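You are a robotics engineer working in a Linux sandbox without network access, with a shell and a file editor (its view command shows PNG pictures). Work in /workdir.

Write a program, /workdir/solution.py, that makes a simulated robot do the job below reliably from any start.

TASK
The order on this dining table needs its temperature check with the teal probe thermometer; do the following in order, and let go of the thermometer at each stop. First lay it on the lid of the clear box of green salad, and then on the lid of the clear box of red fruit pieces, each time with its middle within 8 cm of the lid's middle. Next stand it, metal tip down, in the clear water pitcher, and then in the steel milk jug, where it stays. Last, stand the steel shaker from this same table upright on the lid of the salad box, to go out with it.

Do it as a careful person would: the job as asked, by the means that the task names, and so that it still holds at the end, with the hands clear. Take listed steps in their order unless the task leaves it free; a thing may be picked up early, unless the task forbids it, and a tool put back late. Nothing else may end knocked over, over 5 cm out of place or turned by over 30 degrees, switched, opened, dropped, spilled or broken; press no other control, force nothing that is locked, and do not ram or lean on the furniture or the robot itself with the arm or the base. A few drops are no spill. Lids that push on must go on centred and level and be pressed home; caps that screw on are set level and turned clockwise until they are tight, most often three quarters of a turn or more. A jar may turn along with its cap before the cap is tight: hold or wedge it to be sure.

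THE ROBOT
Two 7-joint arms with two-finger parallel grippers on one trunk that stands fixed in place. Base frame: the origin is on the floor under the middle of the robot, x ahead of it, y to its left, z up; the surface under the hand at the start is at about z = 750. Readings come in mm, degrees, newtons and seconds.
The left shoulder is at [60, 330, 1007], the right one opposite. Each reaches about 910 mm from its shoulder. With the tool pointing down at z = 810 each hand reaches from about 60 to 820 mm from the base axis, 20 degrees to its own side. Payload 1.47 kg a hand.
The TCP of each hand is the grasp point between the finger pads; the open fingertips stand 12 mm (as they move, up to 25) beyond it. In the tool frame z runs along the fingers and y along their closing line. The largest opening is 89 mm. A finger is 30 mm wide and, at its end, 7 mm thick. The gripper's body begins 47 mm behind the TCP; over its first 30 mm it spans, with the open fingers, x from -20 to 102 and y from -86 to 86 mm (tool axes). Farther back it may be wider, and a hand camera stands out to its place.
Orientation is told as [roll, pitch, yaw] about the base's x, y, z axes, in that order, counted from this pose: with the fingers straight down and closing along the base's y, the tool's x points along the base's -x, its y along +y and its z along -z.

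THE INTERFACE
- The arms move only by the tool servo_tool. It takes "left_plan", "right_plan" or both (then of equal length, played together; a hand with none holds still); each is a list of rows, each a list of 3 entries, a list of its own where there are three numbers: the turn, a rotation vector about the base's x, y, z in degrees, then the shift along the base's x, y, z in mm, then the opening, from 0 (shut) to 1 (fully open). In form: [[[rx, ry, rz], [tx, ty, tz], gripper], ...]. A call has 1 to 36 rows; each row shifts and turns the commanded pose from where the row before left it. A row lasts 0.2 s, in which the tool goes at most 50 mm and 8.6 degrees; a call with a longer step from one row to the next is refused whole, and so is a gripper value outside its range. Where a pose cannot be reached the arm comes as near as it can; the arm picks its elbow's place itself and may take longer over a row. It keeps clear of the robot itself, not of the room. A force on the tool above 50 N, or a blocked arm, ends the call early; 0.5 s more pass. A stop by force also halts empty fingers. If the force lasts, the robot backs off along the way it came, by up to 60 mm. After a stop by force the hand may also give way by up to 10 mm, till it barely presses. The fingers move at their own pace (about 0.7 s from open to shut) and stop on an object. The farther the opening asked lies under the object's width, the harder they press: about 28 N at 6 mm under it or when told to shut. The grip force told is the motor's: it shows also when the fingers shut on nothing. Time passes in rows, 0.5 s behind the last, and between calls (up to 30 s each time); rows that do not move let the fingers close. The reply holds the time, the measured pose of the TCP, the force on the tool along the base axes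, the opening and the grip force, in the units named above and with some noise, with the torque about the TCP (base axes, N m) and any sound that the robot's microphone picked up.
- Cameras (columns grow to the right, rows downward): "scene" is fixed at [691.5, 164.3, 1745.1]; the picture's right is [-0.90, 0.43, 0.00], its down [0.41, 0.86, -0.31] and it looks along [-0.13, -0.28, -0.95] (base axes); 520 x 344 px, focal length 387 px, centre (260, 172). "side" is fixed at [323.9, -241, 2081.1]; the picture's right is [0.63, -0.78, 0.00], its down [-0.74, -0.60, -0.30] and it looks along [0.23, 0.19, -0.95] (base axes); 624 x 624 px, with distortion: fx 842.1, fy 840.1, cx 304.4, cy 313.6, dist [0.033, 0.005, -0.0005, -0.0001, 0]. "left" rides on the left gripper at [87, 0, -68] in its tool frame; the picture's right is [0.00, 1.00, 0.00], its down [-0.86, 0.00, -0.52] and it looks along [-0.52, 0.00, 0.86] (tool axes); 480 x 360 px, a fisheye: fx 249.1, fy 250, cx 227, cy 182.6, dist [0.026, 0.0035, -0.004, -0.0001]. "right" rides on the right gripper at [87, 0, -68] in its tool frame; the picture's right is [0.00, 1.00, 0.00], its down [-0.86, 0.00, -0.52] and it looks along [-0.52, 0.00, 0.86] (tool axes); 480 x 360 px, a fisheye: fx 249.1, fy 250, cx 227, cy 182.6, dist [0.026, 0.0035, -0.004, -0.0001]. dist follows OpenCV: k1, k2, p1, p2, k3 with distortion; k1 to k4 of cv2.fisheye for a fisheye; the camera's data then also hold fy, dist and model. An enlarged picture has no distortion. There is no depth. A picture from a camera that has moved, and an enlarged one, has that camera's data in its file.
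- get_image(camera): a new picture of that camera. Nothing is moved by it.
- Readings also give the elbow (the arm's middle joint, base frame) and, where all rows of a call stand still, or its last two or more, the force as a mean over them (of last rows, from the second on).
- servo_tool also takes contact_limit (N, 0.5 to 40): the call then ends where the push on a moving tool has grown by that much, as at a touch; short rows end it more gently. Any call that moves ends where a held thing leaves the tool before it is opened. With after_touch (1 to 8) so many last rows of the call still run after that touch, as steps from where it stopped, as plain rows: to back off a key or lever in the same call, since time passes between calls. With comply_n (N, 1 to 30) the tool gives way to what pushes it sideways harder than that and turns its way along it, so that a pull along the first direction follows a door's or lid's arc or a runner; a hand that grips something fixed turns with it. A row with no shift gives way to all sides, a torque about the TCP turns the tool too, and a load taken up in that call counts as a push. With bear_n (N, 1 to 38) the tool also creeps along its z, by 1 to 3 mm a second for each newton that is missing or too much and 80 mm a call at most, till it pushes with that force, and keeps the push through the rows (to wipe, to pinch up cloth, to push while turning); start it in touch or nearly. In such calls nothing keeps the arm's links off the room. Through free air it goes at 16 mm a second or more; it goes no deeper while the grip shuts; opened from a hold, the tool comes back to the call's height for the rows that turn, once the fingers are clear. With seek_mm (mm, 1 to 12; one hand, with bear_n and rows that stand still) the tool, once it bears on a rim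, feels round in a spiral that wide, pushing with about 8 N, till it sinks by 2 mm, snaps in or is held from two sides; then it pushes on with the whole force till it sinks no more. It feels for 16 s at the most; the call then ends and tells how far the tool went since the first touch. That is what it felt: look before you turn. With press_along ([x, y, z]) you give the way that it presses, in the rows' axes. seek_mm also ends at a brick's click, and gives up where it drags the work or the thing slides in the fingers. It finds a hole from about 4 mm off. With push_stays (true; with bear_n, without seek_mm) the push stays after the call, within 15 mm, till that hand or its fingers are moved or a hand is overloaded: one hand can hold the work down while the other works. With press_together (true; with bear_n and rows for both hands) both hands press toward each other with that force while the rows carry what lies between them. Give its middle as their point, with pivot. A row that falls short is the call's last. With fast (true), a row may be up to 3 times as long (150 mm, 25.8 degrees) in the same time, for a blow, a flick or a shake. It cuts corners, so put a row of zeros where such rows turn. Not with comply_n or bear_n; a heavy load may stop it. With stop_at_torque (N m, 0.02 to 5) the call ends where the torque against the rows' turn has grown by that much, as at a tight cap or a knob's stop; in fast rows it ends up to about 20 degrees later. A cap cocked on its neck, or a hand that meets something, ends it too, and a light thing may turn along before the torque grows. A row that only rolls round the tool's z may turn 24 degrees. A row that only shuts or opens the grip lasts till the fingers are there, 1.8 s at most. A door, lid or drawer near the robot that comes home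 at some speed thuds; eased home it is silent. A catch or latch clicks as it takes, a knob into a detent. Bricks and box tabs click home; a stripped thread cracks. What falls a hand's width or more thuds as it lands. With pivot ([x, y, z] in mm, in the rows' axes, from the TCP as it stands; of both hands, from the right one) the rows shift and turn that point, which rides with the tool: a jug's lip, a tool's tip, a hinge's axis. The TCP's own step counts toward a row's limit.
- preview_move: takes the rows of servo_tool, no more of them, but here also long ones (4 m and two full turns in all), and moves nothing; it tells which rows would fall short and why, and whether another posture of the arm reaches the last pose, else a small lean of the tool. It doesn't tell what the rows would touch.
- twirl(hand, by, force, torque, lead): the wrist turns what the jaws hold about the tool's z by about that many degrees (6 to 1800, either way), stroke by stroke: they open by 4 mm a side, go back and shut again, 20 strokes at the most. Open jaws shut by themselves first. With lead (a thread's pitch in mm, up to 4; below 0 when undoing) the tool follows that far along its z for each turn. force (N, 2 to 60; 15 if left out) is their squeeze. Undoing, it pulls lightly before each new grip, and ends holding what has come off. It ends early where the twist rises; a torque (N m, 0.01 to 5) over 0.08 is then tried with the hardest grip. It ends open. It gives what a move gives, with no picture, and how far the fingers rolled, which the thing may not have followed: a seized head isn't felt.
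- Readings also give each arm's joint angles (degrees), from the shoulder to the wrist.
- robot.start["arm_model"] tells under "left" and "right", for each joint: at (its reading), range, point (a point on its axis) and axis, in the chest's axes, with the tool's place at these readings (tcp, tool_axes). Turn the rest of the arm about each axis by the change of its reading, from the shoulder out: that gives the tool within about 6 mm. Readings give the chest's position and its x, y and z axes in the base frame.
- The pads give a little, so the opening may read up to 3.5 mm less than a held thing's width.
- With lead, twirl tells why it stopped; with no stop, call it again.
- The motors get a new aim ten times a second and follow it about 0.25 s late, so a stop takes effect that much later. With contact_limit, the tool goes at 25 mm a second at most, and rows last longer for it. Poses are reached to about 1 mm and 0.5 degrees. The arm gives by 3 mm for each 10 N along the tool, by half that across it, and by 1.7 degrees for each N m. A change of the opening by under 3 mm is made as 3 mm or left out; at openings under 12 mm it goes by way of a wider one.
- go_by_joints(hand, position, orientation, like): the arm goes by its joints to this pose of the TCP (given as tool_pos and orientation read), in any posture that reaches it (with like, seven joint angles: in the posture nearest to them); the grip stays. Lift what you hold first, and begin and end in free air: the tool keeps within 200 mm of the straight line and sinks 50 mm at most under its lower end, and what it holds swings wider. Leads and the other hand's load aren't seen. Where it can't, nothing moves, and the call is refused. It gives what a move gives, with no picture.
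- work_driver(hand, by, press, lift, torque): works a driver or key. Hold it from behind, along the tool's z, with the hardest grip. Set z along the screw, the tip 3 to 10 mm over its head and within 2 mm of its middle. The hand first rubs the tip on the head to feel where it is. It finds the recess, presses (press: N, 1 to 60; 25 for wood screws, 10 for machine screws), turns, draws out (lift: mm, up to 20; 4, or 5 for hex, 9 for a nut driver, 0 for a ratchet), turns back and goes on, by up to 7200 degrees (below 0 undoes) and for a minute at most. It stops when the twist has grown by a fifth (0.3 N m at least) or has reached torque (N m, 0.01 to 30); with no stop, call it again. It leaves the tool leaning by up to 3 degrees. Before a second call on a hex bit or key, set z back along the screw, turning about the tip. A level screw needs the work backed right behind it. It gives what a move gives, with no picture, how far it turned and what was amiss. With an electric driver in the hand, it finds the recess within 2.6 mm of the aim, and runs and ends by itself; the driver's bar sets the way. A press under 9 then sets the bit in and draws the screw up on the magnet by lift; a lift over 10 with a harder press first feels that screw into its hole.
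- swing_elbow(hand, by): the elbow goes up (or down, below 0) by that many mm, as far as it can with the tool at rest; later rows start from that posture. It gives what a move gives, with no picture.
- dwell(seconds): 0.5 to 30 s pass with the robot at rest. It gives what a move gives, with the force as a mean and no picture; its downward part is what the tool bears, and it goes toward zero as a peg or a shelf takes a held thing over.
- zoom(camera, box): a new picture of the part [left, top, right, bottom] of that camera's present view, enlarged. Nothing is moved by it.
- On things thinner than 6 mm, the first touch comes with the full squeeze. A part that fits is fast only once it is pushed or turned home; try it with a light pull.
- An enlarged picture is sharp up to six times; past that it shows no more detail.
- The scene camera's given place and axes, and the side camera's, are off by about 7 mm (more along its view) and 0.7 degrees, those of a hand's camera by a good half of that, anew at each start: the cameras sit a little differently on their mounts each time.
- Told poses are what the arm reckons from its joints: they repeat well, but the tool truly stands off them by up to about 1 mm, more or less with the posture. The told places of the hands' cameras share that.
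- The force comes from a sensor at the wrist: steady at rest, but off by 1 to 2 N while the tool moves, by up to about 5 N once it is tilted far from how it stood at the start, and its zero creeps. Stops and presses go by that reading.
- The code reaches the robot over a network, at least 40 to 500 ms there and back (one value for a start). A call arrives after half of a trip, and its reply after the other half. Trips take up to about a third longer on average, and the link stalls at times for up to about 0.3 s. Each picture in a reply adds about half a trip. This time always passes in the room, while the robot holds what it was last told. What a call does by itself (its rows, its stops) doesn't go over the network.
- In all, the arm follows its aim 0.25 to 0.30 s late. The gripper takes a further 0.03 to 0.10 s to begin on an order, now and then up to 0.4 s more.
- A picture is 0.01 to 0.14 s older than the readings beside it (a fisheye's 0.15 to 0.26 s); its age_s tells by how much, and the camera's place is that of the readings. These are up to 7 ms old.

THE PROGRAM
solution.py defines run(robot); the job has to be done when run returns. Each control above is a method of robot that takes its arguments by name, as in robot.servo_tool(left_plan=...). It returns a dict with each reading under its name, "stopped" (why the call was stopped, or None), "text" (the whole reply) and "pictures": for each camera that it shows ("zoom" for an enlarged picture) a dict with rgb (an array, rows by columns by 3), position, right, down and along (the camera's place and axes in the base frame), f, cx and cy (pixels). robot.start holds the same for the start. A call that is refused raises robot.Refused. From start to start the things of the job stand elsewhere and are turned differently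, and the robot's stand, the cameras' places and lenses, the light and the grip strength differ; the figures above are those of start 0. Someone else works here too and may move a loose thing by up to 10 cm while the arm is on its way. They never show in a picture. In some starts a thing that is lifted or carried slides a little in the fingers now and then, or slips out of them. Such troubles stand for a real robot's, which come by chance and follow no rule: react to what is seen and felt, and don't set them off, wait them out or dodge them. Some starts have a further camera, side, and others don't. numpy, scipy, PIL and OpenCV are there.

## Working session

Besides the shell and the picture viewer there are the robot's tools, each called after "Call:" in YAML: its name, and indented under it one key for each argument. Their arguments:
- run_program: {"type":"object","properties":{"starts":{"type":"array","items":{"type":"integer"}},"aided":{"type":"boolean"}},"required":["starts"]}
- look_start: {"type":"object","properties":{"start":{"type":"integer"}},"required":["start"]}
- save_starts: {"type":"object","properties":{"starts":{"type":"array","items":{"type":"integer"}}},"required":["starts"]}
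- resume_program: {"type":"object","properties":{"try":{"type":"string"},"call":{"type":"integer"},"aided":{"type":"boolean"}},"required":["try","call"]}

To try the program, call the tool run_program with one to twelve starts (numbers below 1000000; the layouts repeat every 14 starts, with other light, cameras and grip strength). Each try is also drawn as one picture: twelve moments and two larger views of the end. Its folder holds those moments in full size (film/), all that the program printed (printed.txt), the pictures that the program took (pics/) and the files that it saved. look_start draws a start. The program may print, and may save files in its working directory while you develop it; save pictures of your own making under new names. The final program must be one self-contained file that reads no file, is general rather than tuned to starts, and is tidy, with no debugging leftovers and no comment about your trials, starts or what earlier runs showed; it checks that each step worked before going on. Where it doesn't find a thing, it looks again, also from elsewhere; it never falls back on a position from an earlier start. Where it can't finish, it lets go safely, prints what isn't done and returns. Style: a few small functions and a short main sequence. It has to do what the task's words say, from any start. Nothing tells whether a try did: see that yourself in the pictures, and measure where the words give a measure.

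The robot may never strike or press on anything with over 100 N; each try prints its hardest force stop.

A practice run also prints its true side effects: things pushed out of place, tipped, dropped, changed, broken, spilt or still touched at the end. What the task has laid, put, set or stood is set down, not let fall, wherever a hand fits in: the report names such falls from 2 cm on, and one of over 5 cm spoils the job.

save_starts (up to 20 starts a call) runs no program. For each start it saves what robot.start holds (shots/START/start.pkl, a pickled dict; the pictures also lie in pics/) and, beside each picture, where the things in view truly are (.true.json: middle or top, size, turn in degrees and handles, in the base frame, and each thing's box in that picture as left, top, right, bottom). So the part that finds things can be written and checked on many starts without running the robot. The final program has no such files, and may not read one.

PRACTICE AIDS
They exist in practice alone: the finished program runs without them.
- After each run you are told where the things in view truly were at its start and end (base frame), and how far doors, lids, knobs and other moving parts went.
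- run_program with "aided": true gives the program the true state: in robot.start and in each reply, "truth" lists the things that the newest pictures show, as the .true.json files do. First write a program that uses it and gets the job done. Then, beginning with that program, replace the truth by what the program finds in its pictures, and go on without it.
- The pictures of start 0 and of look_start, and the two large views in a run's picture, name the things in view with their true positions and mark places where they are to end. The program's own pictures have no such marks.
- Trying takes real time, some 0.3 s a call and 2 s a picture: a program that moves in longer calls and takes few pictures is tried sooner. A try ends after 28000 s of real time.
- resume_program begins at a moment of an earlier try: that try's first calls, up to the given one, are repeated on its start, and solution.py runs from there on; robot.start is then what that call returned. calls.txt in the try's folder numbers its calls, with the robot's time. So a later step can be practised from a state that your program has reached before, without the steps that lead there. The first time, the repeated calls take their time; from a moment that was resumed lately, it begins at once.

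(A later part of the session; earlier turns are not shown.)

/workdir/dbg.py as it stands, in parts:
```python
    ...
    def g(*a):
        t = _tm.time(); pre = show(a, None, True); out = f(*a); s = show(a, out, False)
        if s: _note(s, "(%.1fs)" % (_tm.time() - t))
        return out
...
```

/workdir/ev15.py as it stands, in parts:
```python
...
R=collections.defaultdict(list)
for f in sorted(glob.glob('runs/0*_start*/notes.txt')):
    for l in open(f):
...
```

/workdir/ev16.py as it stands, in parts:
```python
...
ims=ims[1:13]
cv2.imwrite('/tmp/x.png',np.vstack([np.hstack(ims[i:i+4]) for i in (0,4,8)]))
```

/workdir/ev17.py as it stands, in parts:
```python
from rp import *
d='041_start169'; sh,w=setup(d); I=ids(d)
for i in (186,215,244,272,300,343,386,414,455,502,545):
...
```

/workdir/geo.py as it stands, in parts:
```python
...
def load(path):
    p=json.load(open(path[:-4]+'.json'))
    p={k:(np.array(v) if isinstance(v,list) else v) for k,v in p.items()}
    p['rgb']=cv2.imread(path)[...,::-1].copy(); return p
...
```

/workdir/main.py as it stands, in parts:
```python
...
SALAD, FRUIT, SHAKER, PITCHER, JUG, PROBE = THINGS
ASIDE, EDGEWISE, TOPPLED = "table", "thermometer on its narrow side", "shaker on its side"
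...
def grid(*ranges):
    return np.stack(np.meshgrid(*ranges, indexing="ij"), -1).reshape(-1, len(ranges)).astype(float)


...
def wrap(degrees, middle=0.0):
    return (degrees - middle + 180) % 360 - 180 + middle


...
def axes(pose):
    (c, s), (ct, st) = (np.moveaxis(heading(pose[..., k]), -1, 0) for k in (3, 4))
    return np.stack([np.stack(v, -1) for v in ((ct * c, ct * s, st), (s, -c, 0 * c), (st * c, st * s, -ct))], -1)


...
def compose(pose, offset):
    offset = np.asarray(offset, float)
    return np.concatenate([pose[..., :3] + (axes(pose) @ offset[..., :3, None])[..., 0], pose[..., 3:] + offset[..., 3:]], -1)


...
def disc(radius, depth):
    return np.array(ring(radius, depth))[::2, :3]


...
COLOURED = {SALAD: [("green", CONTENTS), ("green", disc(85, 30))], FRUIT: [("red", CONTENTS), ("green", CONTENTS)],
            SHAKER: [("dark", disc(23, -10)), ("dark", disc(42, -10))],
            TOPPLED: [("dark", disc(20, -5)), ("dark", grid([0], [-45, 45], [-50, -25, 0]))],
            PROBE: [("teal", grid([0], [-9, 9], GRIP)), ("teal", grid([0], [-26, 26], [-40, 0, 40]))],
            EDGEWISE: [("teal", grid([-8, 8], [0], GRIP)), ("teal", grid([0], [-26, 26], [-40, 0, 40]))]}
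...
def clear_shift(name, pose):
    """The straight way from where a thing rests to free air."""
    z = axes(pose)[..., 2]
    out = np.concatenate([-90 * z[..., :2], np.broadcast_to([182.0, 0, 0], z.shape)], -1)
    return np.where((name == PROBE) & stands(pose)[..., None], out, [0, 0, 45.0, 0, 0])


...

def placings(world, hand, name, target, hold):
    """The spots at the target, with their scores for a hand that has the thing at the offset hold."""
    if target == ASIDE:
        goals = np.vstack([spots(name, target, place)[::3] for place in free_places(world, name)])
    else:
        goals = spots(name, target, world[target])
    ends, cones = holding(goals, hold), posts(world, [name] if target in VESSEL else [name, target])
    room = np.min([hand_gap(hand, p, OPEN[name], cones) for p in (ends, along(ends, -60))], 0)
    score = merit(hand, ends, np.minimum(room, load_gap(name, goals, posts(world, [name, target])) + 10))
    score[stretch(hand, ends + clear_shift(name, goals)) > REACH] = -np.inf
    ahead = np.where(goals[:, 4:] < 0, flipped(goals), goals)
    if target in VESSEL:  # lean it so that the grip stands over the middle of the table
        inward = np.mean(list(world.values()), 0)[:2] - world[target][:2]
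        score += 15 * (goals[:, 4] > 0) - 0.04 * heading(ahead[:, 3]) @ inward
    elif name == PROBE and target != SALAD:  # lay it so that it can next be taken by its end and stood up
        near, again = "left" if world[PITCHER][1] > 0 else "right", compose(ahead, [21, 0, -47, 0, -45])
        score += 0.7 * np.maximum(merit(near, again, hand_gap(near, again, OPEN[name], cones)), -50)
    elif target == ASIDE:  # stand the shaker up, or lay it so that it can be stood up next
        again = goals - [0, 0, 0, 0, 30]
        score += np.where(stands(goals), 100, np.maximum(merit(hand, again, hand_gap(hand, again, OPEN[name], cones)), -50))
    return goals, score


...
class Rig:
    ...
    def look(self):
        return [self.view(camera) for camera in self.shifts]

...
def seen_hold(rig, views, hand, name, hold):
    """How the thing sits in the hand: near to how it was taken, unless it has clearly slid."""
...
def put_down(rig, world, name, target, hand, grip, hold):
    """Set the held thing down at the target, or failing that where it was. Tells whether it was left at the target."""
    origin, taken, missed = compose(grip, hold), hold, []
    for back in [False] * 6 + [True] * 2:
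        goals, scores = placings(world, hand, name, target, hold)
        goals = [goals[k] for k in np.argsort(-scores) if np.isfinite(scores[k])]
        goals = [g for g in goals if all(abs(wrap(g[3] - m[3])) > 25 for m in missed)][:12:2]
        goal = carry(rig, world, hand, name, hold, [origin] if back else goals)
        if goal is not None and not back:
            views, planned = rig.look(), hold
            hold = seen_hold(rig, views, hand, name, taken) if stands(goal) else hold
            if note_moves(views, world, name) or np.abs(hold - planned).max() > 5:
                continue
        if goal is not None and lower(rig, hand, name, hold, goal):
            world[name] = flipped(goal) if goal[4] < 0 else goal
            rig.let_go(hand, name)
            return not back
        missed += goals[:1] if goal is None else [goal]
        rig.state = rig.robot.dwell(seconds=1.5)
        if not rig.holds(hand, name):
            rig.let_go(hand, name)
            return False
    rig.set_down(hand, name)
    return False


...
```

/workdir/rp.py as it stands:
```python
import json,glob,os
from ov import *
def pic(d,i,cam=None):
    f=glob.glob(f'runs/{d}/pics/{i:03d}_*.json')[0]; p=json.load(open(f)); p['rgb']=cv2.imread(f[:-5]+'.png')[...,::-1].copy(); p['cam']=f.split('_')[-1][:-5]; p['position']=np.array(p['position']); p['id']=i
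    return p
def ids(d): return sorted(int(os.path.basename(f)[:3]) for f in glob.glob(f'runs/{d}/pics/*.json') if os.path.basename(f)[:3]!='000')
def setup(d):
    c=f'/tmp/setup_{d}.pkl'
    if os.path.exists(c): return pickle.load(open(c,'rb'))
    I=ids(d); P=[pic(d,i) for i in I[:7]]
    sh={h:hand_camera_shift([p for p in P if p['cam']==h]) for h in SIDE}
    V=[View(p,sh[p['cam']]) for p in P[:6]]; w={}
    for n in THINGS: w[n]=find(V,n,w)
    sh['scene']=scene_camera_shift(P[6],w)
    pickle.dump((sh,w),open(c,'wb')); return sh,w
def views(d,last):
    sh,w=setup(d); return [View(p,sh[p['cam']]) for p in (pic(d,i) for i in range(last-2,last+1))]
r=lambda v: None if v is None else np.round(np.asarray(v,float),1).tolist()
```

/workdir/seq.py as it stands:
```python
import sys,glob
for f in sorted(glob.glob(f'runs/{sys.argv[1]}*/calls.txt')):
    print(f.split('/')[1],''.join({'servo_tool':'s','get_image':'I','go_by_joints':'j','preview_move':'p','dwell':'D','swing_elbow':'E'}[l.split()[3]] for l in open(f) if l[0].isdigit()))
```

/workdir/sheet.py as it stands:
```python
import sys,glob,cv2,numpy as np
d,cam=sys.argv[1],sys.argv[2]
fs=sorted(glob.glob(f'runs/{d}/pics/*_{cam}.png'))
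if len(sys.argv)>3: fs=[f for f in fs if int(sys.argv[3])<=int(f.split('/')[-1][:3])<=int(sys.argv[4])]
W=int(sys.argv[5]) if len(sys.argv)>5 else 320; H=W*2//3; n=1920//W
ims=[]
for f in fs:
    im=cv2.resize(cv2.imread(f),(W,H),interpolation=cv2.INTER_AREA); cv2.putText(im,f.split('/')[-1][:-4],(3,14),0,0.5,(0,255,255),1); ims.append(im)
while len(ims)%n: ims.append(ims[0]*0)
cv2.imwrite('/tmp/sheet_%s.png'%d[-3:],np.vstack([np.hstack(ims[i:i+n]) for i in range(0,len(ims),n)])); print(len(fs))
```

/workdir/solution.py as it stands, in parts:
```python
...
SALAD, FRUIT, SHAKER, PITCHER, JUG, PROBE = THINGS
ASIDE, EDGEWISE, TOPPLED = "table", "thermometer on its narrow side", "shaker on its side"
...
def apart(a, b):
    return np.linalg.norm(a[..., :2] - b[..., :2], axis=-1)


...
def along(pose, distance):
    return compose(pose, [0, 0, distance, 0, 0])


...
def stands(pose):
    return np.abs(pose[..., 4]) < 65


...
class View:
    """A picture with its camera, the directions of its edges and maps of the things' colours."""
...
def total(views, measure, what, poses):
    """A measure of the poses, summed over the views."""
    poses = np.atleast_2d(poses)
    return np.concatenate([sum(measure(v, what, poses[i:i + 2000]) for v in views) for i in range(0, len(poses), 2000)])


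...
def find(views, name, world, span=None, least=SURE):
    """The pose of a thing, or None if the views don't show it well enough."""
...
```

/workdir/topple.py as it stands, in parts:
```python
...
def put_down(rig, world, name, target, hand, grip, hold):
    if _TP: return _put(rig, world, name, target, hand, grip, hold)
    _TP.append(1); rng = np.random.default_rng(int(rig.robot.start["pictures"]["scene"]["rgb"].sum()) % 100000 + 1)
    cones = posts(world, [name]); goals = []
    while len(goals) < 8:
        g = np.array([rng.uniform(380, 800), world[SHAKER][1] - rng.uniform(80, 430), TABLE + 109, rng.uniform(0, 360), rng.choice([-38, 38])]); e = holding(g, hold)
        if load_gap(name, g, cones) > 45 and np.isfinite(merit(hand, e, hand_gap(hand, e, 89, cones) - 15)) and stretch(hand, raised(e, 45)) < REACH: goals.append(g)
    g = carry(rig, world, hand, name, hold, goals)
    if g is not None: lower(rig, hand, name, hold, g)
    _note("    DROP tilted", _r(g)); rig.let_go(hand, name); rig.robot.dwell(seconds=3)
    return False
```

```bash
cd /workdir && cp main_v31.py solution.py; grep -l TOPPLED *.py | tr '\n' ' '; echo; cat > mk18.py <<'EOF'
from rp import *
cases=[]
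for f in sorted(glob.glob('runs/0*_start*/notes.txt')):
    d=f.split('/')[1]
    if int(d[:3])<19 or not os.path.exists(f'runs/{d}/log.pkl'): continue
    t=open(f).read()
    if 'DROP tilted' not in t and 'DROP shaker' not in t and ', 782.0' not in t and d!='038_start140': continue
    D=pickle.load(open(f'runs/{d}/log.pkl','rb')); n=0; seen={}
    for c in D['calls']:
        if c['f']!='find' or c['name']!=SHAKER: continue
        tr=[x for i in c['ids'] for x in D['log'][i]['truth'] or [] if 'shaker' in x['name'] and 'centre' in x]
        if not tr or abs(tr[-1].get('tilt',0)-90)>20: continue
        key=(tuple(np.round(np.array(tr[-1]['centre'])/20)),len(c['ids'])); seen[key]=seen.get(key,0)+1
        if seen[key]>2: continue
        cases.append(dict(d=d,pics=[(D['log'][i]['pic'],D['shifts'][D['log'][i]['cam']]) for i in c['ids']],world=c['world'],centre=np.array(tr[-1]['centre']))); n+=1
    print(d,n,flush=True)
d='041_start169'; sh,w=setup(d); I=ids(d)
for i in (186,215):
    k=I.index(i); cases.append(dict(d=d,pics=[(p,sh[p['cam']]) for p in (pic(d,j) for j in I[k-9:k-3])],world=w,centre=np.array([644,220,784.])))
for i in (161,186,244,272,300,455):
    cases.append(dict(d=d,pics=[(p,sh[p['cam']]) for p in (pic(d,j) for j in range(i-2,i+1))],world=w,centre=np.array([644,220,784.])))
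pickle.dump(cases,open('toppled.pkl','wb')); print(len(cases))
EOF
python mk18.py
cat > ev18.py <<'EOF'
from rp import *
from multiprocessing import Pool
C=pickle.load(open('toppled.pkl','rb'))
def one(k):
    c=C[k]; V=[View(*p) for p in c['pics']]; at=find(V,SHAKER,c['world'])
    err=None if at is None else apart(along(at,49),c['centre'])
    tag='NONE' if at is None else 'ok' if err<15 and not stands(at) else 'WRONG'
    print(k,c['d'],len(V),r(c['centre']),tag,r(at),r(err),at is not None and total(V,View.match,SHAKER if stands(at) else TOPPLED,at).round(2),flush=True)
    return at
if __name__=='__main__':
    with Pool(2) as P: pickle.dump(P.map(one,range(len(C)),1),open('/tmp/top_out.pkl','wb'))
EOF
timeout 500 python ev18.py | sort -n
```

```text
ev12.py ev16.py ev17.py ev9.py main.py main_v26.py main_v27.py main_v28.py main_v29.py main_v30.py main_v31.py solution.py 
022_start74 10
023_start46 2
024_start74 10
025_start74 3
026_start74 3
027_start76 5
027_start77 0
027_start78 5
027_start79 0
027_start80 0
027_start81 3
027_start82 0
027_start83 3
038_start140 6
58
0 022_start74 6 [889.0, 218.0, 784.0] ok [848.3, 199.0, 782.0, 21.8, 90.0] 4.9 [4.24]
1 022_start74 3 [889.0, 218.0, 784.0] WRONG [624.9, 296.9, 859.0, 0.0, 0.0] 275.7 [0.99]
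2 022_start74 3 [892.0, 212.0, 784.0] WRONG [625.9, 297.1, 859.0, 0.0, 0.0] 279.4 [0.98]
3 022_start74 3 [892.0, 212.0, 784.0] NONE None None False
4 022_start74 6 [892.0, 212.0, 784.0] ok [850.8, 194.4, 782.0, 20.0, 90.0] 5.0 [4.31]
5 022_start74 6 [892.0, 212.0, 784.0] ok [851.2, 194.6, 782.0, 20.0, 90.0] 5.2 [4.26]
6 022_start74 3 [895.0, 210.0, 784.0] ok [852.6, 193.6, 782.0, 19.8, 90.0] 3.7 [1.8]
7 022_start74 3 [895.0, 210.0, 784.0] ok [852.3, 186.7, 782.0, 16.4, 90.0] 10.4 [1.5]
8 022_start74 6 [895.0, 210.0, 784.0] ok [854.5, 191.5, 782.0, 20.8, 90.0] 5.4 [4.23]
9 022_start74 6 [895.0, 210.0, 784.0] ok [854.5, 191.5, 782.0, 20.7, 90.0] 5.4 [4.18]
10 023_start46 6 [653.0, -106.0, 784.0] ok [621.6, -146.1, 782.0, 52.3, 90.0] 2.0 [3.2]
11 023_start46 6 [653.0, -106.0, 784.0] ok [622.5, -146.7, 782.0, 53.0, 90.0] 1.9 [3.27]
12 024_start74 6 [889.0, 218.0, 784.0] ok [848.3, 199.5, 782.0, 21.6, 90.0] 4.9 [4.25]
13 024_start74 6 [889.0, 218.0, 784.0] ok [848.7, 198.9, 782.0, 22.5, 90.0] 5.0 [4.24]
14 024_start74 3 [889.0, 218.0, 784.0] ok [846.4, 200.8, 782.0, 22.0, 90.0] 3.0 [1.59]
15 024_start74 3 [894.0, 212.0, 784.0] WRONG [627.3, 294.7, 859.0, 0.0, 0.0] 279.3 [0.92]
16 024_start74 3 [894.0, 212.0, 784.0] NONE None None False
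17 024_start74 6 [894.0, 212.0, 784.0] ok [853.8, 192.8, 782.0, 22.1, 90.0] 5.2 [4.23]
18 024_start74 3 [600.0, -189.0, 784.0] ok [579.6, -146.9, 782.0, 296.7, 90.0] 2.3 [2.35]
19 024_start74 6 [600.0, -189.0, 784.0] ok [579.4, -148.8, 782.0, 299.0, 90.0] 4.1 [5.07]
20 024_start74 3 [600.0, -189.0, 784.0] ok [581.0, -147.5, 782.0, 295.7, 90.0] 3.5 [2.37]
21 024_start74 6 [599.0, -174.0, 784.0] ok [580.7, -133.3, 782.0, 296.5, 90.0] 4.8 [5.]
22 025_start74 6 [889.0, 218.0, 784.0] ok [848.2, 200.0, 782.0, 20.7, 90.0] 5.1 [4.33]
23 025_start74 6 [889.0, 218.0, 784.0] ok [848.6, 199.2, 782.0, 22.3, 90.0] 5.0 [4.22]
24 025_start74 3 [889.0, 218.0, 784.0] WRONG [627.2, 294.6, 859.0, 0.0, 0.0] 272.8 [0.97]
25 026_start74 6 [889.0, 218.0, 784.0] ok [848.3, 199.0, 782.0, 21.8, 90.0] 4.9 [4.22]
26 026_start74 6 [889.0, 218.0, 784.0] ok [848.4, 199.1, 782.0, 22.4, 90.0] 4.7 [4.21]
27 026_start74 3 [889.0, 218.0, 784.0] WRONG [626.6, 295.5, 859.0, 0.0, 0.0] 273.6 [0.96]
28 027_start76 3 [530.0, -18.0, 784.0] ok [511.0, 20.8, 782.0, 296.9, 90.0] 5.9 [1.92]
29 027_start76 3 [530.0, -18.0, 784.0] NONE None None False
30 027_start76 6 [530.0, -18.0, 784.0] ok [512.3, 22.9, 782.0, 296.3, 90.0] 5.0 [4.]
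31 027_start76 3 [541.0, -130.0, 784.0] ok [541.0, -84.2, 782.0, 270.8, 90.0] 3.3 [1.62]
32 027_start76 3 [541.0, -130.0, 784.0] ok [540.1, -84.6, 782.0, 272.9, 90.0] 3.8 [3.05]
33 027_start78 3 [392.0, -21.0, 784.0] ok [403.3, 22.4, 782.0, 257.9, 90.0] 4.6 [2.62]
34 027_start78 3 [392.0, -21.0, 784.0] WRONG [405.0, 66.8, 859.0, 0.0, 0.0] 88.8 [0.95]
35 027_start78 3 [577.0, -117.0, 784.0] ok [570.8, -70.6, 782.0, 279.7, 90.0] 2.8 [1.77]
36 027_start78 6 [577.0, -117.0, 784.0] ok [570.4, -70.8, 782.0, 280.9, 90.0] 3.2 [3.56]
37 027_start78 3 [577.0, -117.0, 784.0] ok [572.5, -71.2, 782.0, 277.7, 90.0] 3.4 [1.83]
38 027_start81 3 [621.0, 12.0, 784.0] NONE None None False
39 027_start81 6 [621.0, 12.0, 784.0] ok [647.2, -24.0, 782.0, 125.0, 90.0] 4.5 [4.68]
40 027_start81 6 [621.0, 12.0, 784.0] ok [647.3, -24.0, 782.0, 124.6, 90.0] 4.6 [4.72]
41 027_start83 3 [361.0, -65.0, 795.0] ok [326.3, -41.7, 782.0, 323.4, 90.0] 7.5 [2.06]
42 027_start83 3 [361.0, -65.0, 795.0] ok [324.7, -42.4, 782.0, 322.1, 90.0] 7.9 [1.8]
43 027_start83 6 [361.0, -65.0, 795.0] ok [324.5, -33.5, 782.0, 318.7, 90.0] 0.9 [2.45]
44 038_start140 3 [489.0, 459.0, 489.0] NONE None None False
45 038_start140 6 [489.0, 459.0, 489.0] NONE None None False
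46 038_start140 8 [489.0, 459.0, 489.0] NONE None None False
47 038_start140 3 [489.0, 459.0, 489.0] NONE None None False
48 038_start140 6 [489.0, 459.0, 489.0] NONE None None False
49 038_start140 8 [489.0, 459.0, 489.0] NONE None None False
50 041_start169 6 [644.0, 220.0, 784.0] WRONG [642.7, 278.8, 782.0, 91.5, 90.0] 107.8 [2.17]
51 041_start169 6 [644.0, 220.0, 784.0] WRONG [641.4, 279.1, 782.0, 91.8, 90.0] 108.1 [2.07]
52 041_start169 3 [644.0, 220.0, 784.0] NONE None None False
53 041_start169 3 [644.0, 220.0, 784.0] NONE None None False
54 041_start169 3 [644.0, 220.0, 784.0] WRONG [523.1, 314.9, 859.0, 0.0, 0.0] 153.7 [1.13]
55 041_start169 3 [644.0, 220.0, 784.0] NONE None None False
56 041_start169 3 [644.0, 220.0, 784.0] NONE None None False
57 041_start169 3 [644.0, 220.0, 784.0] WRONG [639.7, 278.6, 782.0, 94.5, 90.0] 107.7 [1.39]
```

```bash
cd /workdir && cat > ev19.py <<'EOF'
from rp import *
import main,sys
from multiprocessing import Pool
C=pickle.load(open('toppled.pkl','rb'))
var=sys.argv[1]
Z={'a':[-20,0,20],'b':[-25,0,25,50],'c':[0,25,50],'o':[-50,-25,0]}[var]
main.COLOURED[TOPPLED]=[("dark", disc(20, -5)), ("dark", grid([0], [-45, 45], Z))]
K=[k for k in range(len(C)) if k not in (2,5,9,11,12,13,15,16,17,21,22,23,24,25,26,27,40,47,48,49)]
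def one(k):
    c=C[k]; V=[View(*p) for p in c['pics']]; at=find(V,TOPPLED,c['world'],None,{TOPPLED:0.1})
    err=apart(along(at,49),c['centre'])
    return k,len(V),err<15,float(total(V,View.match,TOPPLED,at)[0]/np.sqrt(len(V))),err
if __name__=='__main__':
    with Pool(2) as P: R=P.map(one,K,1)
    print(var,'ok',' '.join(f'{k}/{n}:{e:.2f}' for k,n,ok,e,_ in sorted(R,key=lambda x:x[3]) if ok))
    print(var,'WRONG',' '.join(f'{k}/{n}:{e:.2f}({x:.0f})' for k,n,ok,e,x in sorted(R,key=lambda x:-x[3]) if not ok))
EOF
for v in o a b c; do timeout 140 python ev19.py $v; done
```

```text
o ok 29/3:0.68 7/3:0.87 34/3:0.92 14/3:0.92 31/3:0.93 43/6:1.00 35/3:1.02 6/3:1.04 42/3:1.04 37/3:1.06 28/3:1.11 41/3:1.19 10/6:1.30 18/3:1.36 20/3:1.37 36/6:1.45 33/3:1.51 30/6:1.63 8/6:1.73 0/6:1.73 4/6:1.76 32/3:1.76 39/6:1.91 19/6:2.07
o WRONG 50/6:0.88(108) 51/6:0.85(108) 57/3:0.80(108) 1/3:0.78(23) 56/3:0.77(108) 44/3:0.64(110) 45/6:0.63(474) 52/3:0.63(311) 55/3:0.62(142) 53/3:0.60(716) 46/8:0.59(933) 54/3:0.58(718) 3/3:0.56(240) 38/3:0.56(512)
a ok 52/3:0.60 29/3:0.66 55/3:0.69 14/3:0.74 54/3:0.75 7/3:0.79 42/3:0.83 34/3:0.86 53/3:0.87 31/3:0.93 6/3:0.93 43/6:0.95 41/3:1.01 35/3:1.06 10/6:1.11 56/3:1.11 28/3:1.11 37/3:1.13 57/3:1.14 50/6:1.18 51/6:1.18 20/3:1.24 18/3:1.31 33/3:1.46 8/6:1.49 36/6:1.51 0/6:1.51 4/6:1.54 30/6:1.59 39/6:1.80 32/3:1.81 19/6:2.03
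a WRONG 1/3:0.77(19) 38/3:0.59(75) 44/3:0.58(356) 45/6:0.54(449) 46/8:0.53(490) 3/3:0.48(655)
b ok 29/3:0.63 52/3:0.65 1/3:0.72 14/3:0.73 7/3:0.77 54/3:0.78 53/3:0.81 42/3:0.83 31/3:0.90 34/3:0.91 6/3:0.93 43/6:0.97 10/6:0.99 41/3:1.01 35/3:1.04 28/3:1.11 56/3:1.12 57/3:1.13 37/3:1.13 50/6:1.18 51/6:1.18 20/3:1.23 18/3:1.28 33/3:1.44 8/6:1.49 0/6:1.49 36/6:1.51 4/6:1.52 30/6:1.56 39/6:1.76 32/3:1.78 19/6:2.01
b WRONG 38/3:0.61(75) 55/3:0.56(151) 44/3:0.55(356) 45/6:0.52(492) 46/8:0.52(497) 3/3:0.48(655)
c ok 14/3:0.71 7/3:0.74 29/3:0.76 42/3:0.80 54/3:0.82 55/3:0.83 52/3:0.86 10/6:0.87 31/3:0.88 6/3:0.90 41/3:0.91 34/3:0.91 53/3:0.95 43/6:0.95 35/3:1.06 28/3:1.11 37/3:1.14 20/3:1.20 56/3:1.20 57/3:1.22 18/3:1.26 50/6:1.31 51/6:1.33 33/3:1.41 0/6:1.41 8/6:1.42 4/6:1.45 36/6:1.53 30/6:1.58 39/6:1.72 32/3:1.76 19/6:1.98
c WRONG 1/3:0.72(16) 44/3:0.65(345) 46/8:0.61(497) 38/3:0.61(75) 45/6:0.51(508) 3/3:0.49(158)
```

```bash
cd /workdir && sed -i 's/grid(\[0\], \[-45, 45\], \[-50, -25, 0\])/grid([0], [-45, 45], [-20, 0, 20])/' main.py && diff main_v31.py main.py; cp main.py main_v32.py; (cat main.py dbg.py; echo "STEPS = STEPS[4:]") > solution.py
```

```text
165c165
<             TOPPLED: [("dark", disc(20, -5)), ("dark", grid([0], [-45, 45], [-50, -25, 0]))],
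---
>             TOPPLED: [("dark", disc(20, -5)), ("dark", grid([0], [-45, 45], [-20, 0, 20]))],
738a739,746
> def find_close(views, name, world):
>     """The pose of a thing that a hand is about to take, or None. For a lying shaker the nearest view has to do."""
>     if name == PROBE or stands(world[name]):
>         return find(views, name, world, 150)
>     at = fit(views, TOPPLED, world[name])
>     return at if is_still_at(min(views, key=lambda view: np.linalg.norm(view.eye - at[:3])), name, at) else None
> 
> 
746c754
<     planned, seen = compose(grip, hold), find(views, name, world, 150)
---
>     planned, seen = compose(grip, hold), find_close(views, name, world)
```

Call:
resume_program:
  try: "041_start169"
  call: 135
  aided: true

```text
start 169: the program ran to its end; ended at 463 s after 83 calls; force stops 1, the hardest at 56 N; side effects: shaker tipped; shaker was dropped, not set down; oregano shaker was let fall 25 cm into its place; picture: runs/042_start169/film.png
truly, at the start (base frame, mm): probe thermometer middle [428.0, -186.0, 760.0], turned -176.0 degrees; salad box middle [810.0, 47.0, 780.0], turned -125.0 degrees; fruit box middle [384.0, 50.0, 780.0], turned 0.0 degrees; water pitcher top [540.0, -300.0, 754.0], turned -100.0 degrees; oregano shaker middle [440.0, 230.0, 815.0], turned 0.0 degrees; milk jug middle [652.0, 49.0, 825.0], turned 4.0 degrees; water pitcher middle [540.0, -329.0, 830.0], turned 0.0 degrees
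truly, at the end (base frame, mm): probe thermometer middle [643.0, 73.0, 859.0], turned -143.0 degrees; salad box middle [810.0, 47.0, 780.0], turned -125.0 degrees; fruit box middle [384.0, 50.0, 780.0], turned 0.0 degrees; water pitcher top [540.0, -300.0, 754.0], turned -100.0 degrees; oregano shaker middle [685.0, 595.0, 483.0], turned 25.0 degrees; water pitcher middle [540.0, -329.0, 830.0], turned 0.0 degrees
Stopped: I can't find the shaker. Not done: shaker to the salad box
```

```bash
cd /workdir && grep -v -E "find (salad|fruit|water|milk)" runs/042_start169/notes.txt | cut -c1-240; python seq.py 042; python sheet.py 042_start169 '*' 0 110 320
```

```text
    find shaker on its side [0, 2, 4, 1, 3, 5] [642.5, 253.6, 782.0, 272.8, 90.0] ev [0.76, 1.02, 0.97, 0.25, 0.36, 0.13] (2.8s)
    find shaker [0, 2, 4, 1, 3, 5] [642.5, 253.6, 782.0, 272.8, 90.0] ev [0.45, 0.49, 1.08, 0.27, 0.61, 0.1] err [0.5, 49.6, -46.0, 0.0, -3.0] BAD (3.7s)
    find thermometer [0, 2, 4, 1, 3, 5] [620.1, 58.8, 913.1, 39.7, 28.6] ev [1.1, 0.72, 0.18, 1.02, 0.51, 0.43] err [0.2, 3.4, -1.3, 2.5, 0.9] (9.5s)
shaker -> salad box: ('left', [642.5, 253.6, 782.0, 92.8, -30.0], [0.0, 0.0, 0.0, 0.0, -60.0]) t=337 (15.0s)
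    still True [7] (0.1s)
    still True [10] (0.1s)
  pick True width 62.8 (41.2s)
  carry [812.6, 50.2, 919.0, 310.0, 0.0] width 62.8 (26.6s)
    SLID [-0.6, -0.0, 6.2, -2.6, 49.7] (0.4s)
  carry None width 62.8 (0.0s)
  carry None width 62.8 (0.0s)
  carry None width 62.8 (0.0s)
  carry None width 62.8 (0.0s)
  carry None width 62.8 (0.0s)
    move left short by [-1.2, -4.0, -15.9, -0.6, -1.9] None 62.8 t 387.1
  carry None width 62.8 (31.9s)
    move left short by [-3.1, -4.5, -15.8, -0.7, -2.2] stopped in row 3 (left hand): the force on the tool passed its limit at 56 N (the readings are from after the  62.8 t 390.6
  carry None width 62.8 (4.6s)
    move left short by [0.3, -0.2, -400.1, 0.0, 0.2] stopped in row 1 (left hand): the force on the tool changed by as much as was asked; the commanded pose now li 62.8 t 393.7
    find shaker on its side [14, 15, 16] None (1.4s)
    find shaker [14, 15, 16] None (1.9s)
    find shaker on its side [17, 19, 21, 18, 20, 22] None (2.8s)
    find shaker [17, 19, 21, 18, 20, 22] None (3.7s)
    find thermometer [17, 19, 21, 18, 20, 22] [620.5, 58.7, 913.1, 38.8, 28.6] ev [1.2, 0.59, 0.2, 0.96, 0.55, 0.44] err [0.6, 3.3, -1.3, 1.6, 1.0] (9.3s)
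    find shaker on its side [23, 25, 27, 29, 24, 26, 28, 30] None (3.9s)
    find shaker [23, 25, 27, 29, 24, 26, 28, 30] None (5.1s)
    find thermometer [23, 25, 27, 29, 24, 26, 28, 30] [621.6, 59.4, 913.5, 36.6, 28.3] ev [1.12, 0.91, 0.0, 0.2, 0.49, 0.05, 0.0, 0.45] err [1.7, 3.9, -0.9, -0.6, 0.7] (12.8s)
042_start169 sssjjIIjjIIjjIIIpspssIIIsIsspsIIIssssIIIpssIIIsIsspsIIIssssIIIsjjpspssIIIsIsspsIIIssssIIIsjpspssIIIsIsspsIIIssssIIIsjjpspssIIIsIsspsDssssjjIIjjIIjjIIIjpspssIIIsIsspssIIIDDDDDpssDpsDsssIIIsssjjIIjjIIjjIIjjIIjjIIjjIIjjIITraceback (most recent call last):
  File "/workdir/sheet.py", line 10, in <module>
    cv2.imwrite('/tmp/sheet_%s.png'%d[-3:],np.vstack([np.hstack(ims[i:i+n]) for i in range(0,len(ims),n)])); print(len(fs))
                                           ~~~~~~~~~^^^^^^^^^^^^^^^^^^^^^^^^^^^^^^^^^^^^^^^^^^^^^^^^^^^^^^
    return _nx.concatenate(arrs, 0, dtype=dtype, casting=casting)
           ~~~~~~~~~~~~~~~^^^^^^^^^^^^^^^^^^^^^^^^^^^^^^^^^^^^^^^
ValueError: need at least one array to concatenate
```

View /tmp/sheet_169.png

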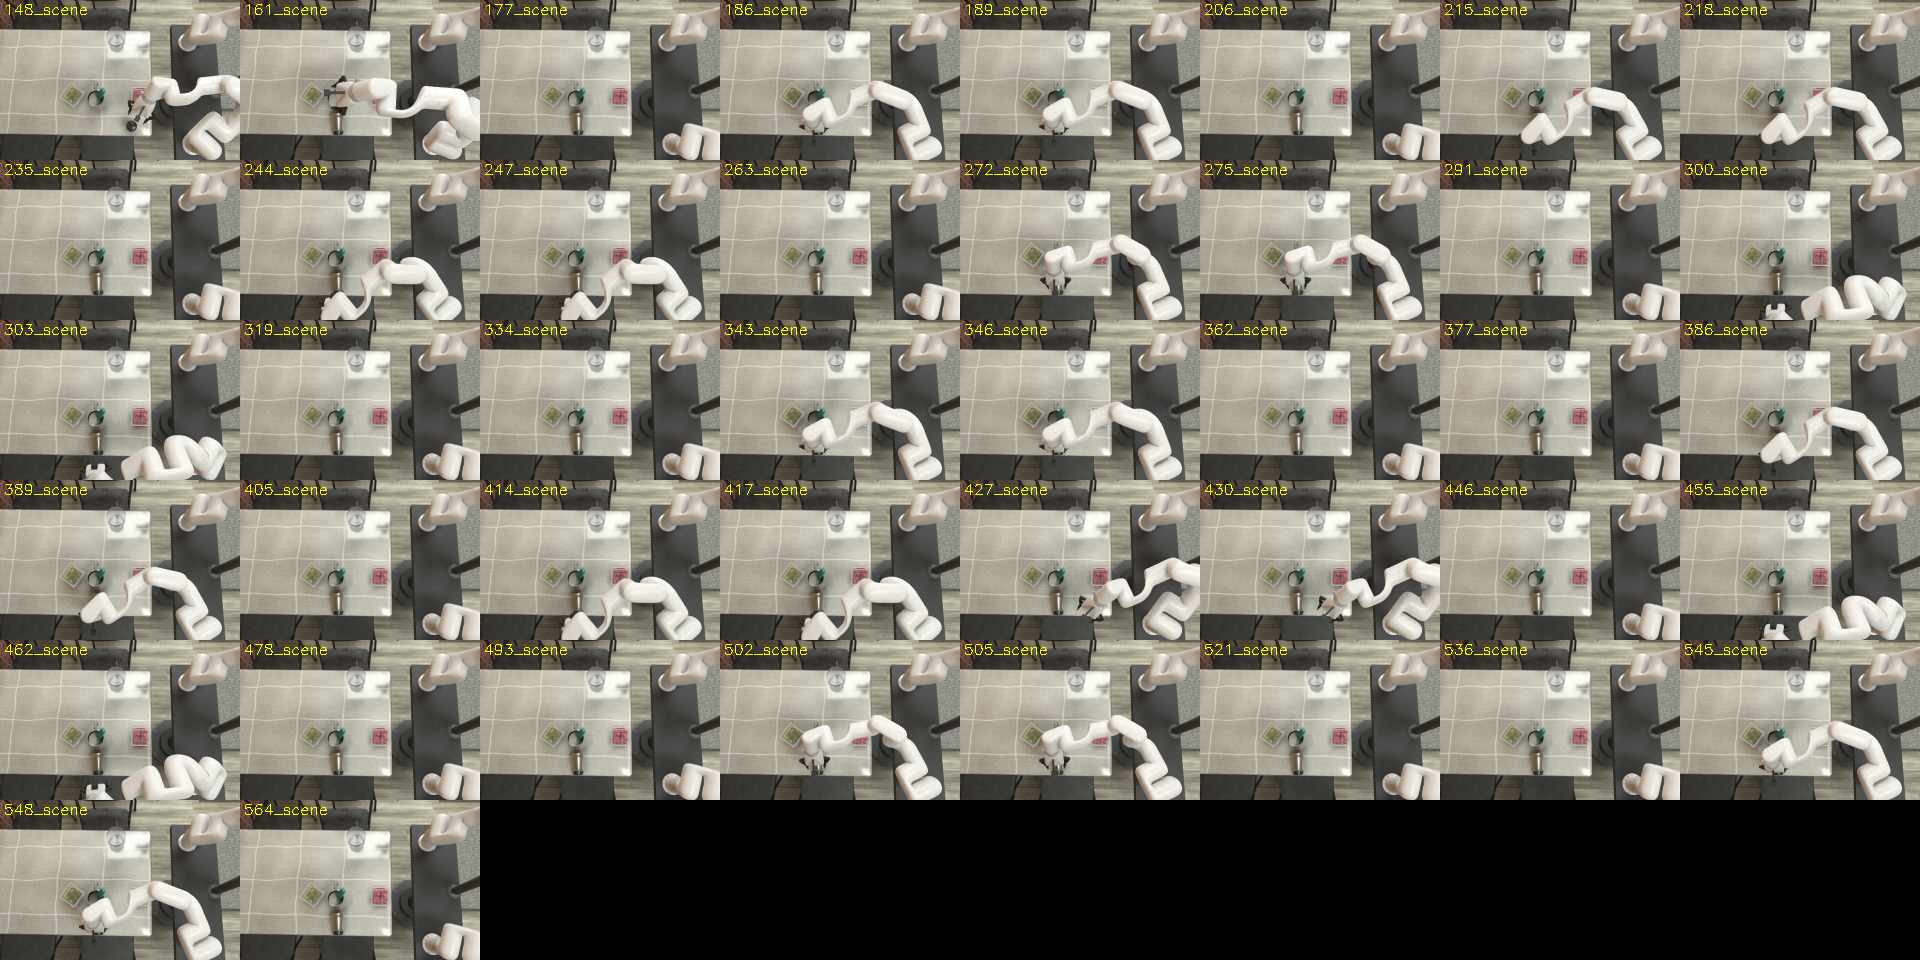

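```bash
cd /workdir && cp main_v31.py solution.py && python - <<'EOF'
from ov import *
D=load('042',169); ims=[]
for i in range(7,17):
    e=D['log'][i]; print(i,e['cam'],e['poses']['left'].round(1),[(t['centre'],t.get('tilt')) for t in e['truth'] if 'shaker' in t['name'] and 'centre' in t])
    im=cv2.resize(e['pic']['rgb'][...,::-1],(480,360)); cv2.putText(im,str(i),(3,14),0,0.5,(0,255,255),1); ims.append(im)
ims=[ims[k] for k in (0,3,4,5,6,7,8,9)]
cv2.imwrite('/tmp/x.png',np.vstack([np.hstack(ims[:4]),np.hstack(ims[4:])]))
EOF
grep -h -A6 -E "^shaker -> .*(782|78[0-9])\.[0-9], " runs/02[2-7]*/notes.txt | grep -E "^shaker|SLID|carry|lower|pick" | cut -c1-150 | tail -50
```

```text
7 left [639.8 298.7 860.7  92.8 -30.4] [([642.0, 204.0, 784.0], 93)]
8 right [639.8 298.7 860.7  92.8 -30.4] [([642.0, 204.0, 784.0], 93)]
9 scene [639.8 298.7 860.7  92.8 -30.4] [([642.0, 204.0, 784.0], 93)]
10 left [639.6 251.4 781.6  92.7 -30. ] [([642.0, 204.0, 784.0], 93)]
11 left [813.1  50.  963.6 -49.9  59.9] [([835.0, 15.0, 930.0], 52)]
12 right [813.1  50.  963.6 -49.9  59.9] [([836.0, 15.0, 930.0], 52)]
13 scene [813.1  50.  963.6 -49.9  59.9] [([836.0, 15.0, 930.0], 52)]
14 left [636.6 351.4 862.1  96.1 -77.6] [([685.0, 595.0, 483.0], 101)]
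15 right [636.6 351.4 862.1  96.1 -77.6] [([685.0, 595.0, 483.0], 101)]
16 scene [636.6 351.4 862.1  96.1 -77.6] [([685.0, 595.0, 483.0], 101)]
  lower True off [-0.2, 0.4, 0.5, -0.0, 0.1] (14.6s)
shaker -> table: ('right', [583.5, -147.2, 782.0, -63.9, 0.0], [0.0, 0.0, 0.0, 0.0, 90.0]) t=1021 (23.1s)
  pick False width 88.9 (51.3s)
shaker -> salad box: ('left', [848.6, 199.2, 782.0, -157.7, -30.0], [0.0, 0.0, 0.0, 0.0, -60.0]) t=426 (13.0s)
  pick True width 63.5 (42.7s)
  carry [677.2, 70.6, 919.0, 340.0, 0.0] width 63.1 (27.0s)
  lower True off [0.6, 0.4, 2.6, 0.2, 0.1] (16.0s)
shaker -> salad box: ('left', [848.4, 199.1, 782.0, -157.6, -30.0], [0.0, 0.0, 0.0, 0.0, -60.0]) t=422 (16.1s)
  pick True width 63.5 (49.5s)
  carry [676.7, 72.3, 919.0, 340.0, 0.0] width 63.5 (28.0s)
    SLID [1.1, -1.3, 0.4, 1.3, 37.0] (0.7s)
  carry [676.7, 72.3, 919.0, 340.0, 0.0] width 63.5 (12.0s)
shaker -> table: ('left', [511.0, 20.8, 782.0, -63.1, 0.0], [0.0, 0.0, 0.0, 0.0, 90.0]) t=98 (23.8s)
  pick False width 88.8 (18.2s)
shaker -> table: ('left', [512.3, 22.9, 782.0, -63.7, 15.0], [0.0, 0.0, 0.0, 0.0, 75.0]) t=160 (13.0s)
  pick True width 62.8 (40.0s)
  carry [536.4, -83.9, 782.0, 270.0, 90.0] width 62.8 (6.7s)
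  lower True off [0.8, -0.6, 0.1, 0.2, 0.0] (15.2s)
shaker -> salad box: ('right', [541.0, -84.2, 782.0, 90.8, -30.0], [0.0, 0.0, 0.0, 0.0, -60.0]) t=209 (24.3s)
  pick True width 63.2 (37.6s)
  carry [690.0, 53.7, 919.0, 30.0, 0.0] width 63.2 (13.1s)
    SLID [7.3, 0.3, -0.0, -1.1, 25.3] (0.7s)
  carry [690.0, 53.7, 919.0, 30.0, 0.0] width 63.2 (10.4s)
shaker -> table: ('left', [403.2, 22.5, 782.0, -102.0, 15.0], [0.0, 0.0, 0.0, 0.0, 75.0]) t=100 (25.0s)
  pick False width 88.8 (16.9s)
shaker -> salad box: ('left', [405.0, 67.3, 861.0, -60.0, 10.0], [-0.0, 0.0, 2.0, 0.0, -10.0]) t=120 (20.2s)
  pick False width 88.8 (13.9s)
shaker -> table: ('left', [402.2, 23.7, 782.0, -100.9, 30.0], [0.0, 0.0, 0.0, 0.0, 60.0]) t=138 (19.7s)
  pick True width 62.8 (41.6s)
  carry [560.6, -61.3, 782.0, 270.0, 90.0] width 62.8 (15.7s)
  lower True off [0.0, -0.3, 2.9, 0.2, 0.0] (14.3s)
shaker -> salad box: ('left', [572.0, -71.0, 782.0, -82.2, 60.0], [0.0, 0.0, 0.0, 0.0, 30.0]) t=243 (19.4s)
  pick False width 88.8 (48.5s)
shaker -> salad box: ('right', [571.6, -72.3, 782.0, 99.4, -30.0], [0.0, 0.0, 0.0, 0.0, -60.0]) t=280 (24.0s)
  pick False width 88.8 (19.2s)
shaker -> salad box: ('left', [569.9, -72.8, 782.0, 99.9, -30.0], [0.0, 0.0, 0.0, 0.0, -60.0]) t=306 (27.0s)
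  pick True width 63.2 (42.8s)
  carry [599.3, 152.5, 919.0, 340.0, 0.0] width 63.2 (29.0s)
    SLID [-1.2, -0.8, -0.7, -1.9, 21.0] (0.6s)
  carry [599.3, 152.5, 919.0, 340.0, 0.0] width 63.2 (8.9s)
shaker -> salad box: ('right', [326.3, -41.7, 782.0, 143.4, -30.0], [0.0, 0.0, 0.0, 0.0, -60.0]) t=108 (23.5s)
  pick False width 88.8 (46.5s)
shaker -> salad box: ('left', [325.6, -41.9, 782.0, -38.3, 60.0], [0.0, 0.0, 0.0, 0.0, 30.0]) t=148 (29.7s)
  pick False width 88.8 (52.4s)
shaker -> salad box: ('right', [329.0, -30.8, 782.0, 136.1, -30.0], [0.0, 0.0, 0.0, 0.0, -60.0]) t=192 (29.1s)
  pick False width 88.8 (44.5s)
shaker -> salad box: ('right', [324.5, -33.5, 782.0, -41.3, 60.0], [0.0, 0.0, 0.0, 0.0, 30.0]) t=273 (16.1s)
  pick True width 62.4 (46.5s)
  carry [604.0, 79.1, 919.0, 150.0, 0.0] width 62.4 (26.4s)
  lower True off [0.2, -0.5, 5.3, -0.1, 0.2] (16.0s)
```

View /tmp/x.png

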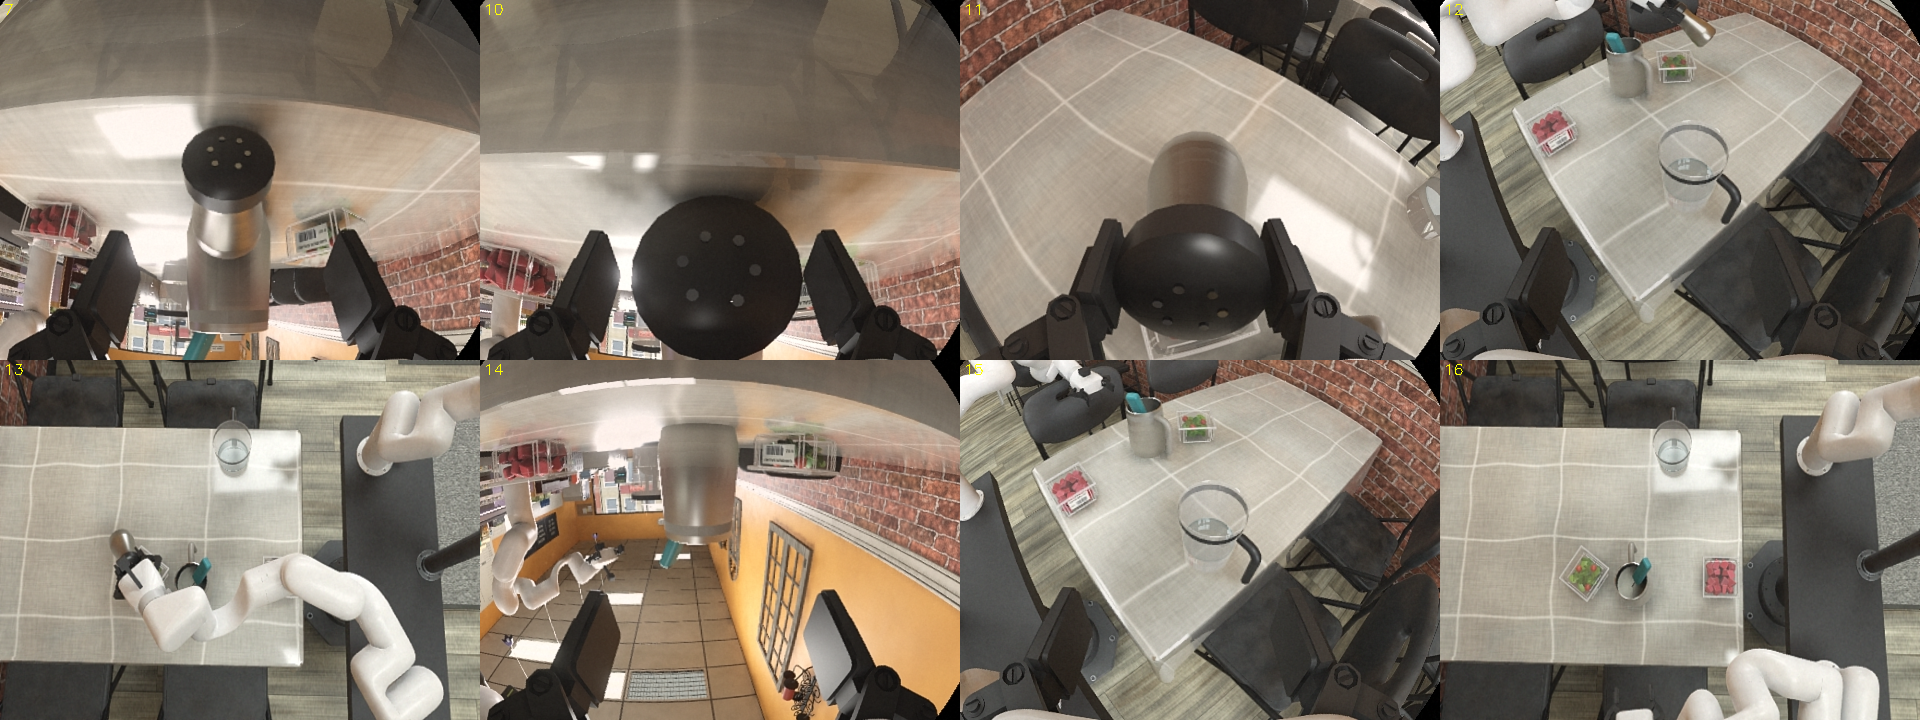

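```bash
cd /workdir && cmp main.py main_v32.py; python - <<'EOF'
s=open('main.py').read()
def rep(a,b):
    global s
    assert s.count(a)==1,a
    s=s.replace(a,b)
rep('''    z = axes(pose)[..., 2]
    out = np.concatenate([-90 * z[..., :2], np.broadcast_to([182.0, 0, 0], z.shape)], -1)
    return np.where((name == PROBE) & stands(pose)[..., None], out, [0, 0, 45.0, 0, 0])
''','''    z, up = axes(pose)[..., 2], np.array([0, 0, 45.0, 0, 0])
    out = np.concatenate([-90 * z[..., :2], np.broadcast_to([182.0, 0, 0], z.shape)], -1)
    standing, lying = (out, up) if name == PROBE else (up, 2 * up)
    return np.where(stands(pose)[..., None], standing, lying)
''')
rep('''    """Set the held thing down at the target, or failing that where it was. Tells whether it was left at the target."""
    origin, taken, missed = compose(grip, hold), hold, []
''','''    """Set the held thing down at the target, or else where it was or on the table. Tells whether it is at the target."""
    origin, taken, missed = compose(grip, hold), hold, []
    if name == SHAKER and not stands(origin):  # lifted by its cap, it may have swung down in the fingers
        hold = seen_hold(rig, rig.look(), hand, name, taken)
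''')
rep("placings(world, hand, name, target, hold)\n        goals = [goals","placings(world, hand, name, ASIDE if back else target, hold)\n        goals = [goals")
rep("all(abs(wrap(g[3] - m[3])) > 25 for m in missed)","all(apart(g, m) > 100 or abs(wrap(g[3] - m[3])) > 25 for m in missed)")
rep("[origin] if back else goals)","[origin] * (back and name == PROBE) + goals)")
rep("taken) if stands(goal) else hold","taken) if name == SHAKER or stands(goal) else hold")
open('main.py','w').write(s)
EOF
cp main.py main_v33.py; (cat main.py dbg.py; echo "STEPS = STEPS[4:]") > solution.py; python -c "import main"
```

```text
(no output)
```

Call:
resume_program:
  try: "041_start169"
  call: 135
  aided: true

```text
start 169: the program ran to its end; ended at 444 s after 76 calls; force stops 0; side effects: shaker tipped; oregano shaker was let fall 3 cm into its place; picture: runs/043_start169/film.png
truly, at the start (base frame, mm): probe thermometer middle [428.0, -186.0, 760.0], turned -176.0 degrees; salad box middle [810.0, 47.0, 780.0], turned -125.0 degrees; fruit box middle [384.0, 50.0, 780.0], turned 0.0 degrees; water pitcher top [540.0, -300.0, 754.0], turned -100.0 degrees; oregano shaker middle [440.0, 230.0, 815.0], turned 0.0 degrees; milk jug middle [652.0, 49.0, 825.0], turned 4.0 degrees; water pitcher middle [540.0, -329.0, 830.0], turned 0.0 degrees
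truly, at the end (base frame, mm): probe thermometer middle [643.0, 73.0, 859.0], turned -143.0 degrees; salad box middle [810.0, 47.0, 780.0], turned -125.0 degrees; fruit box middle [384.0, 50.0, 780.0], turned 0.0 degrees; water pitcher top [540.0, -300.0, 754.0], turned -100.0 degrees; oregano shaker middle [652.0, 273.0, 778.0], turned 15.0 degrees; water pitcher middle [540.0, -329.0, 830.0], turned 0.0 degrees
Stopped: I can't find the shaker. Not done: shaker to the salad box
```

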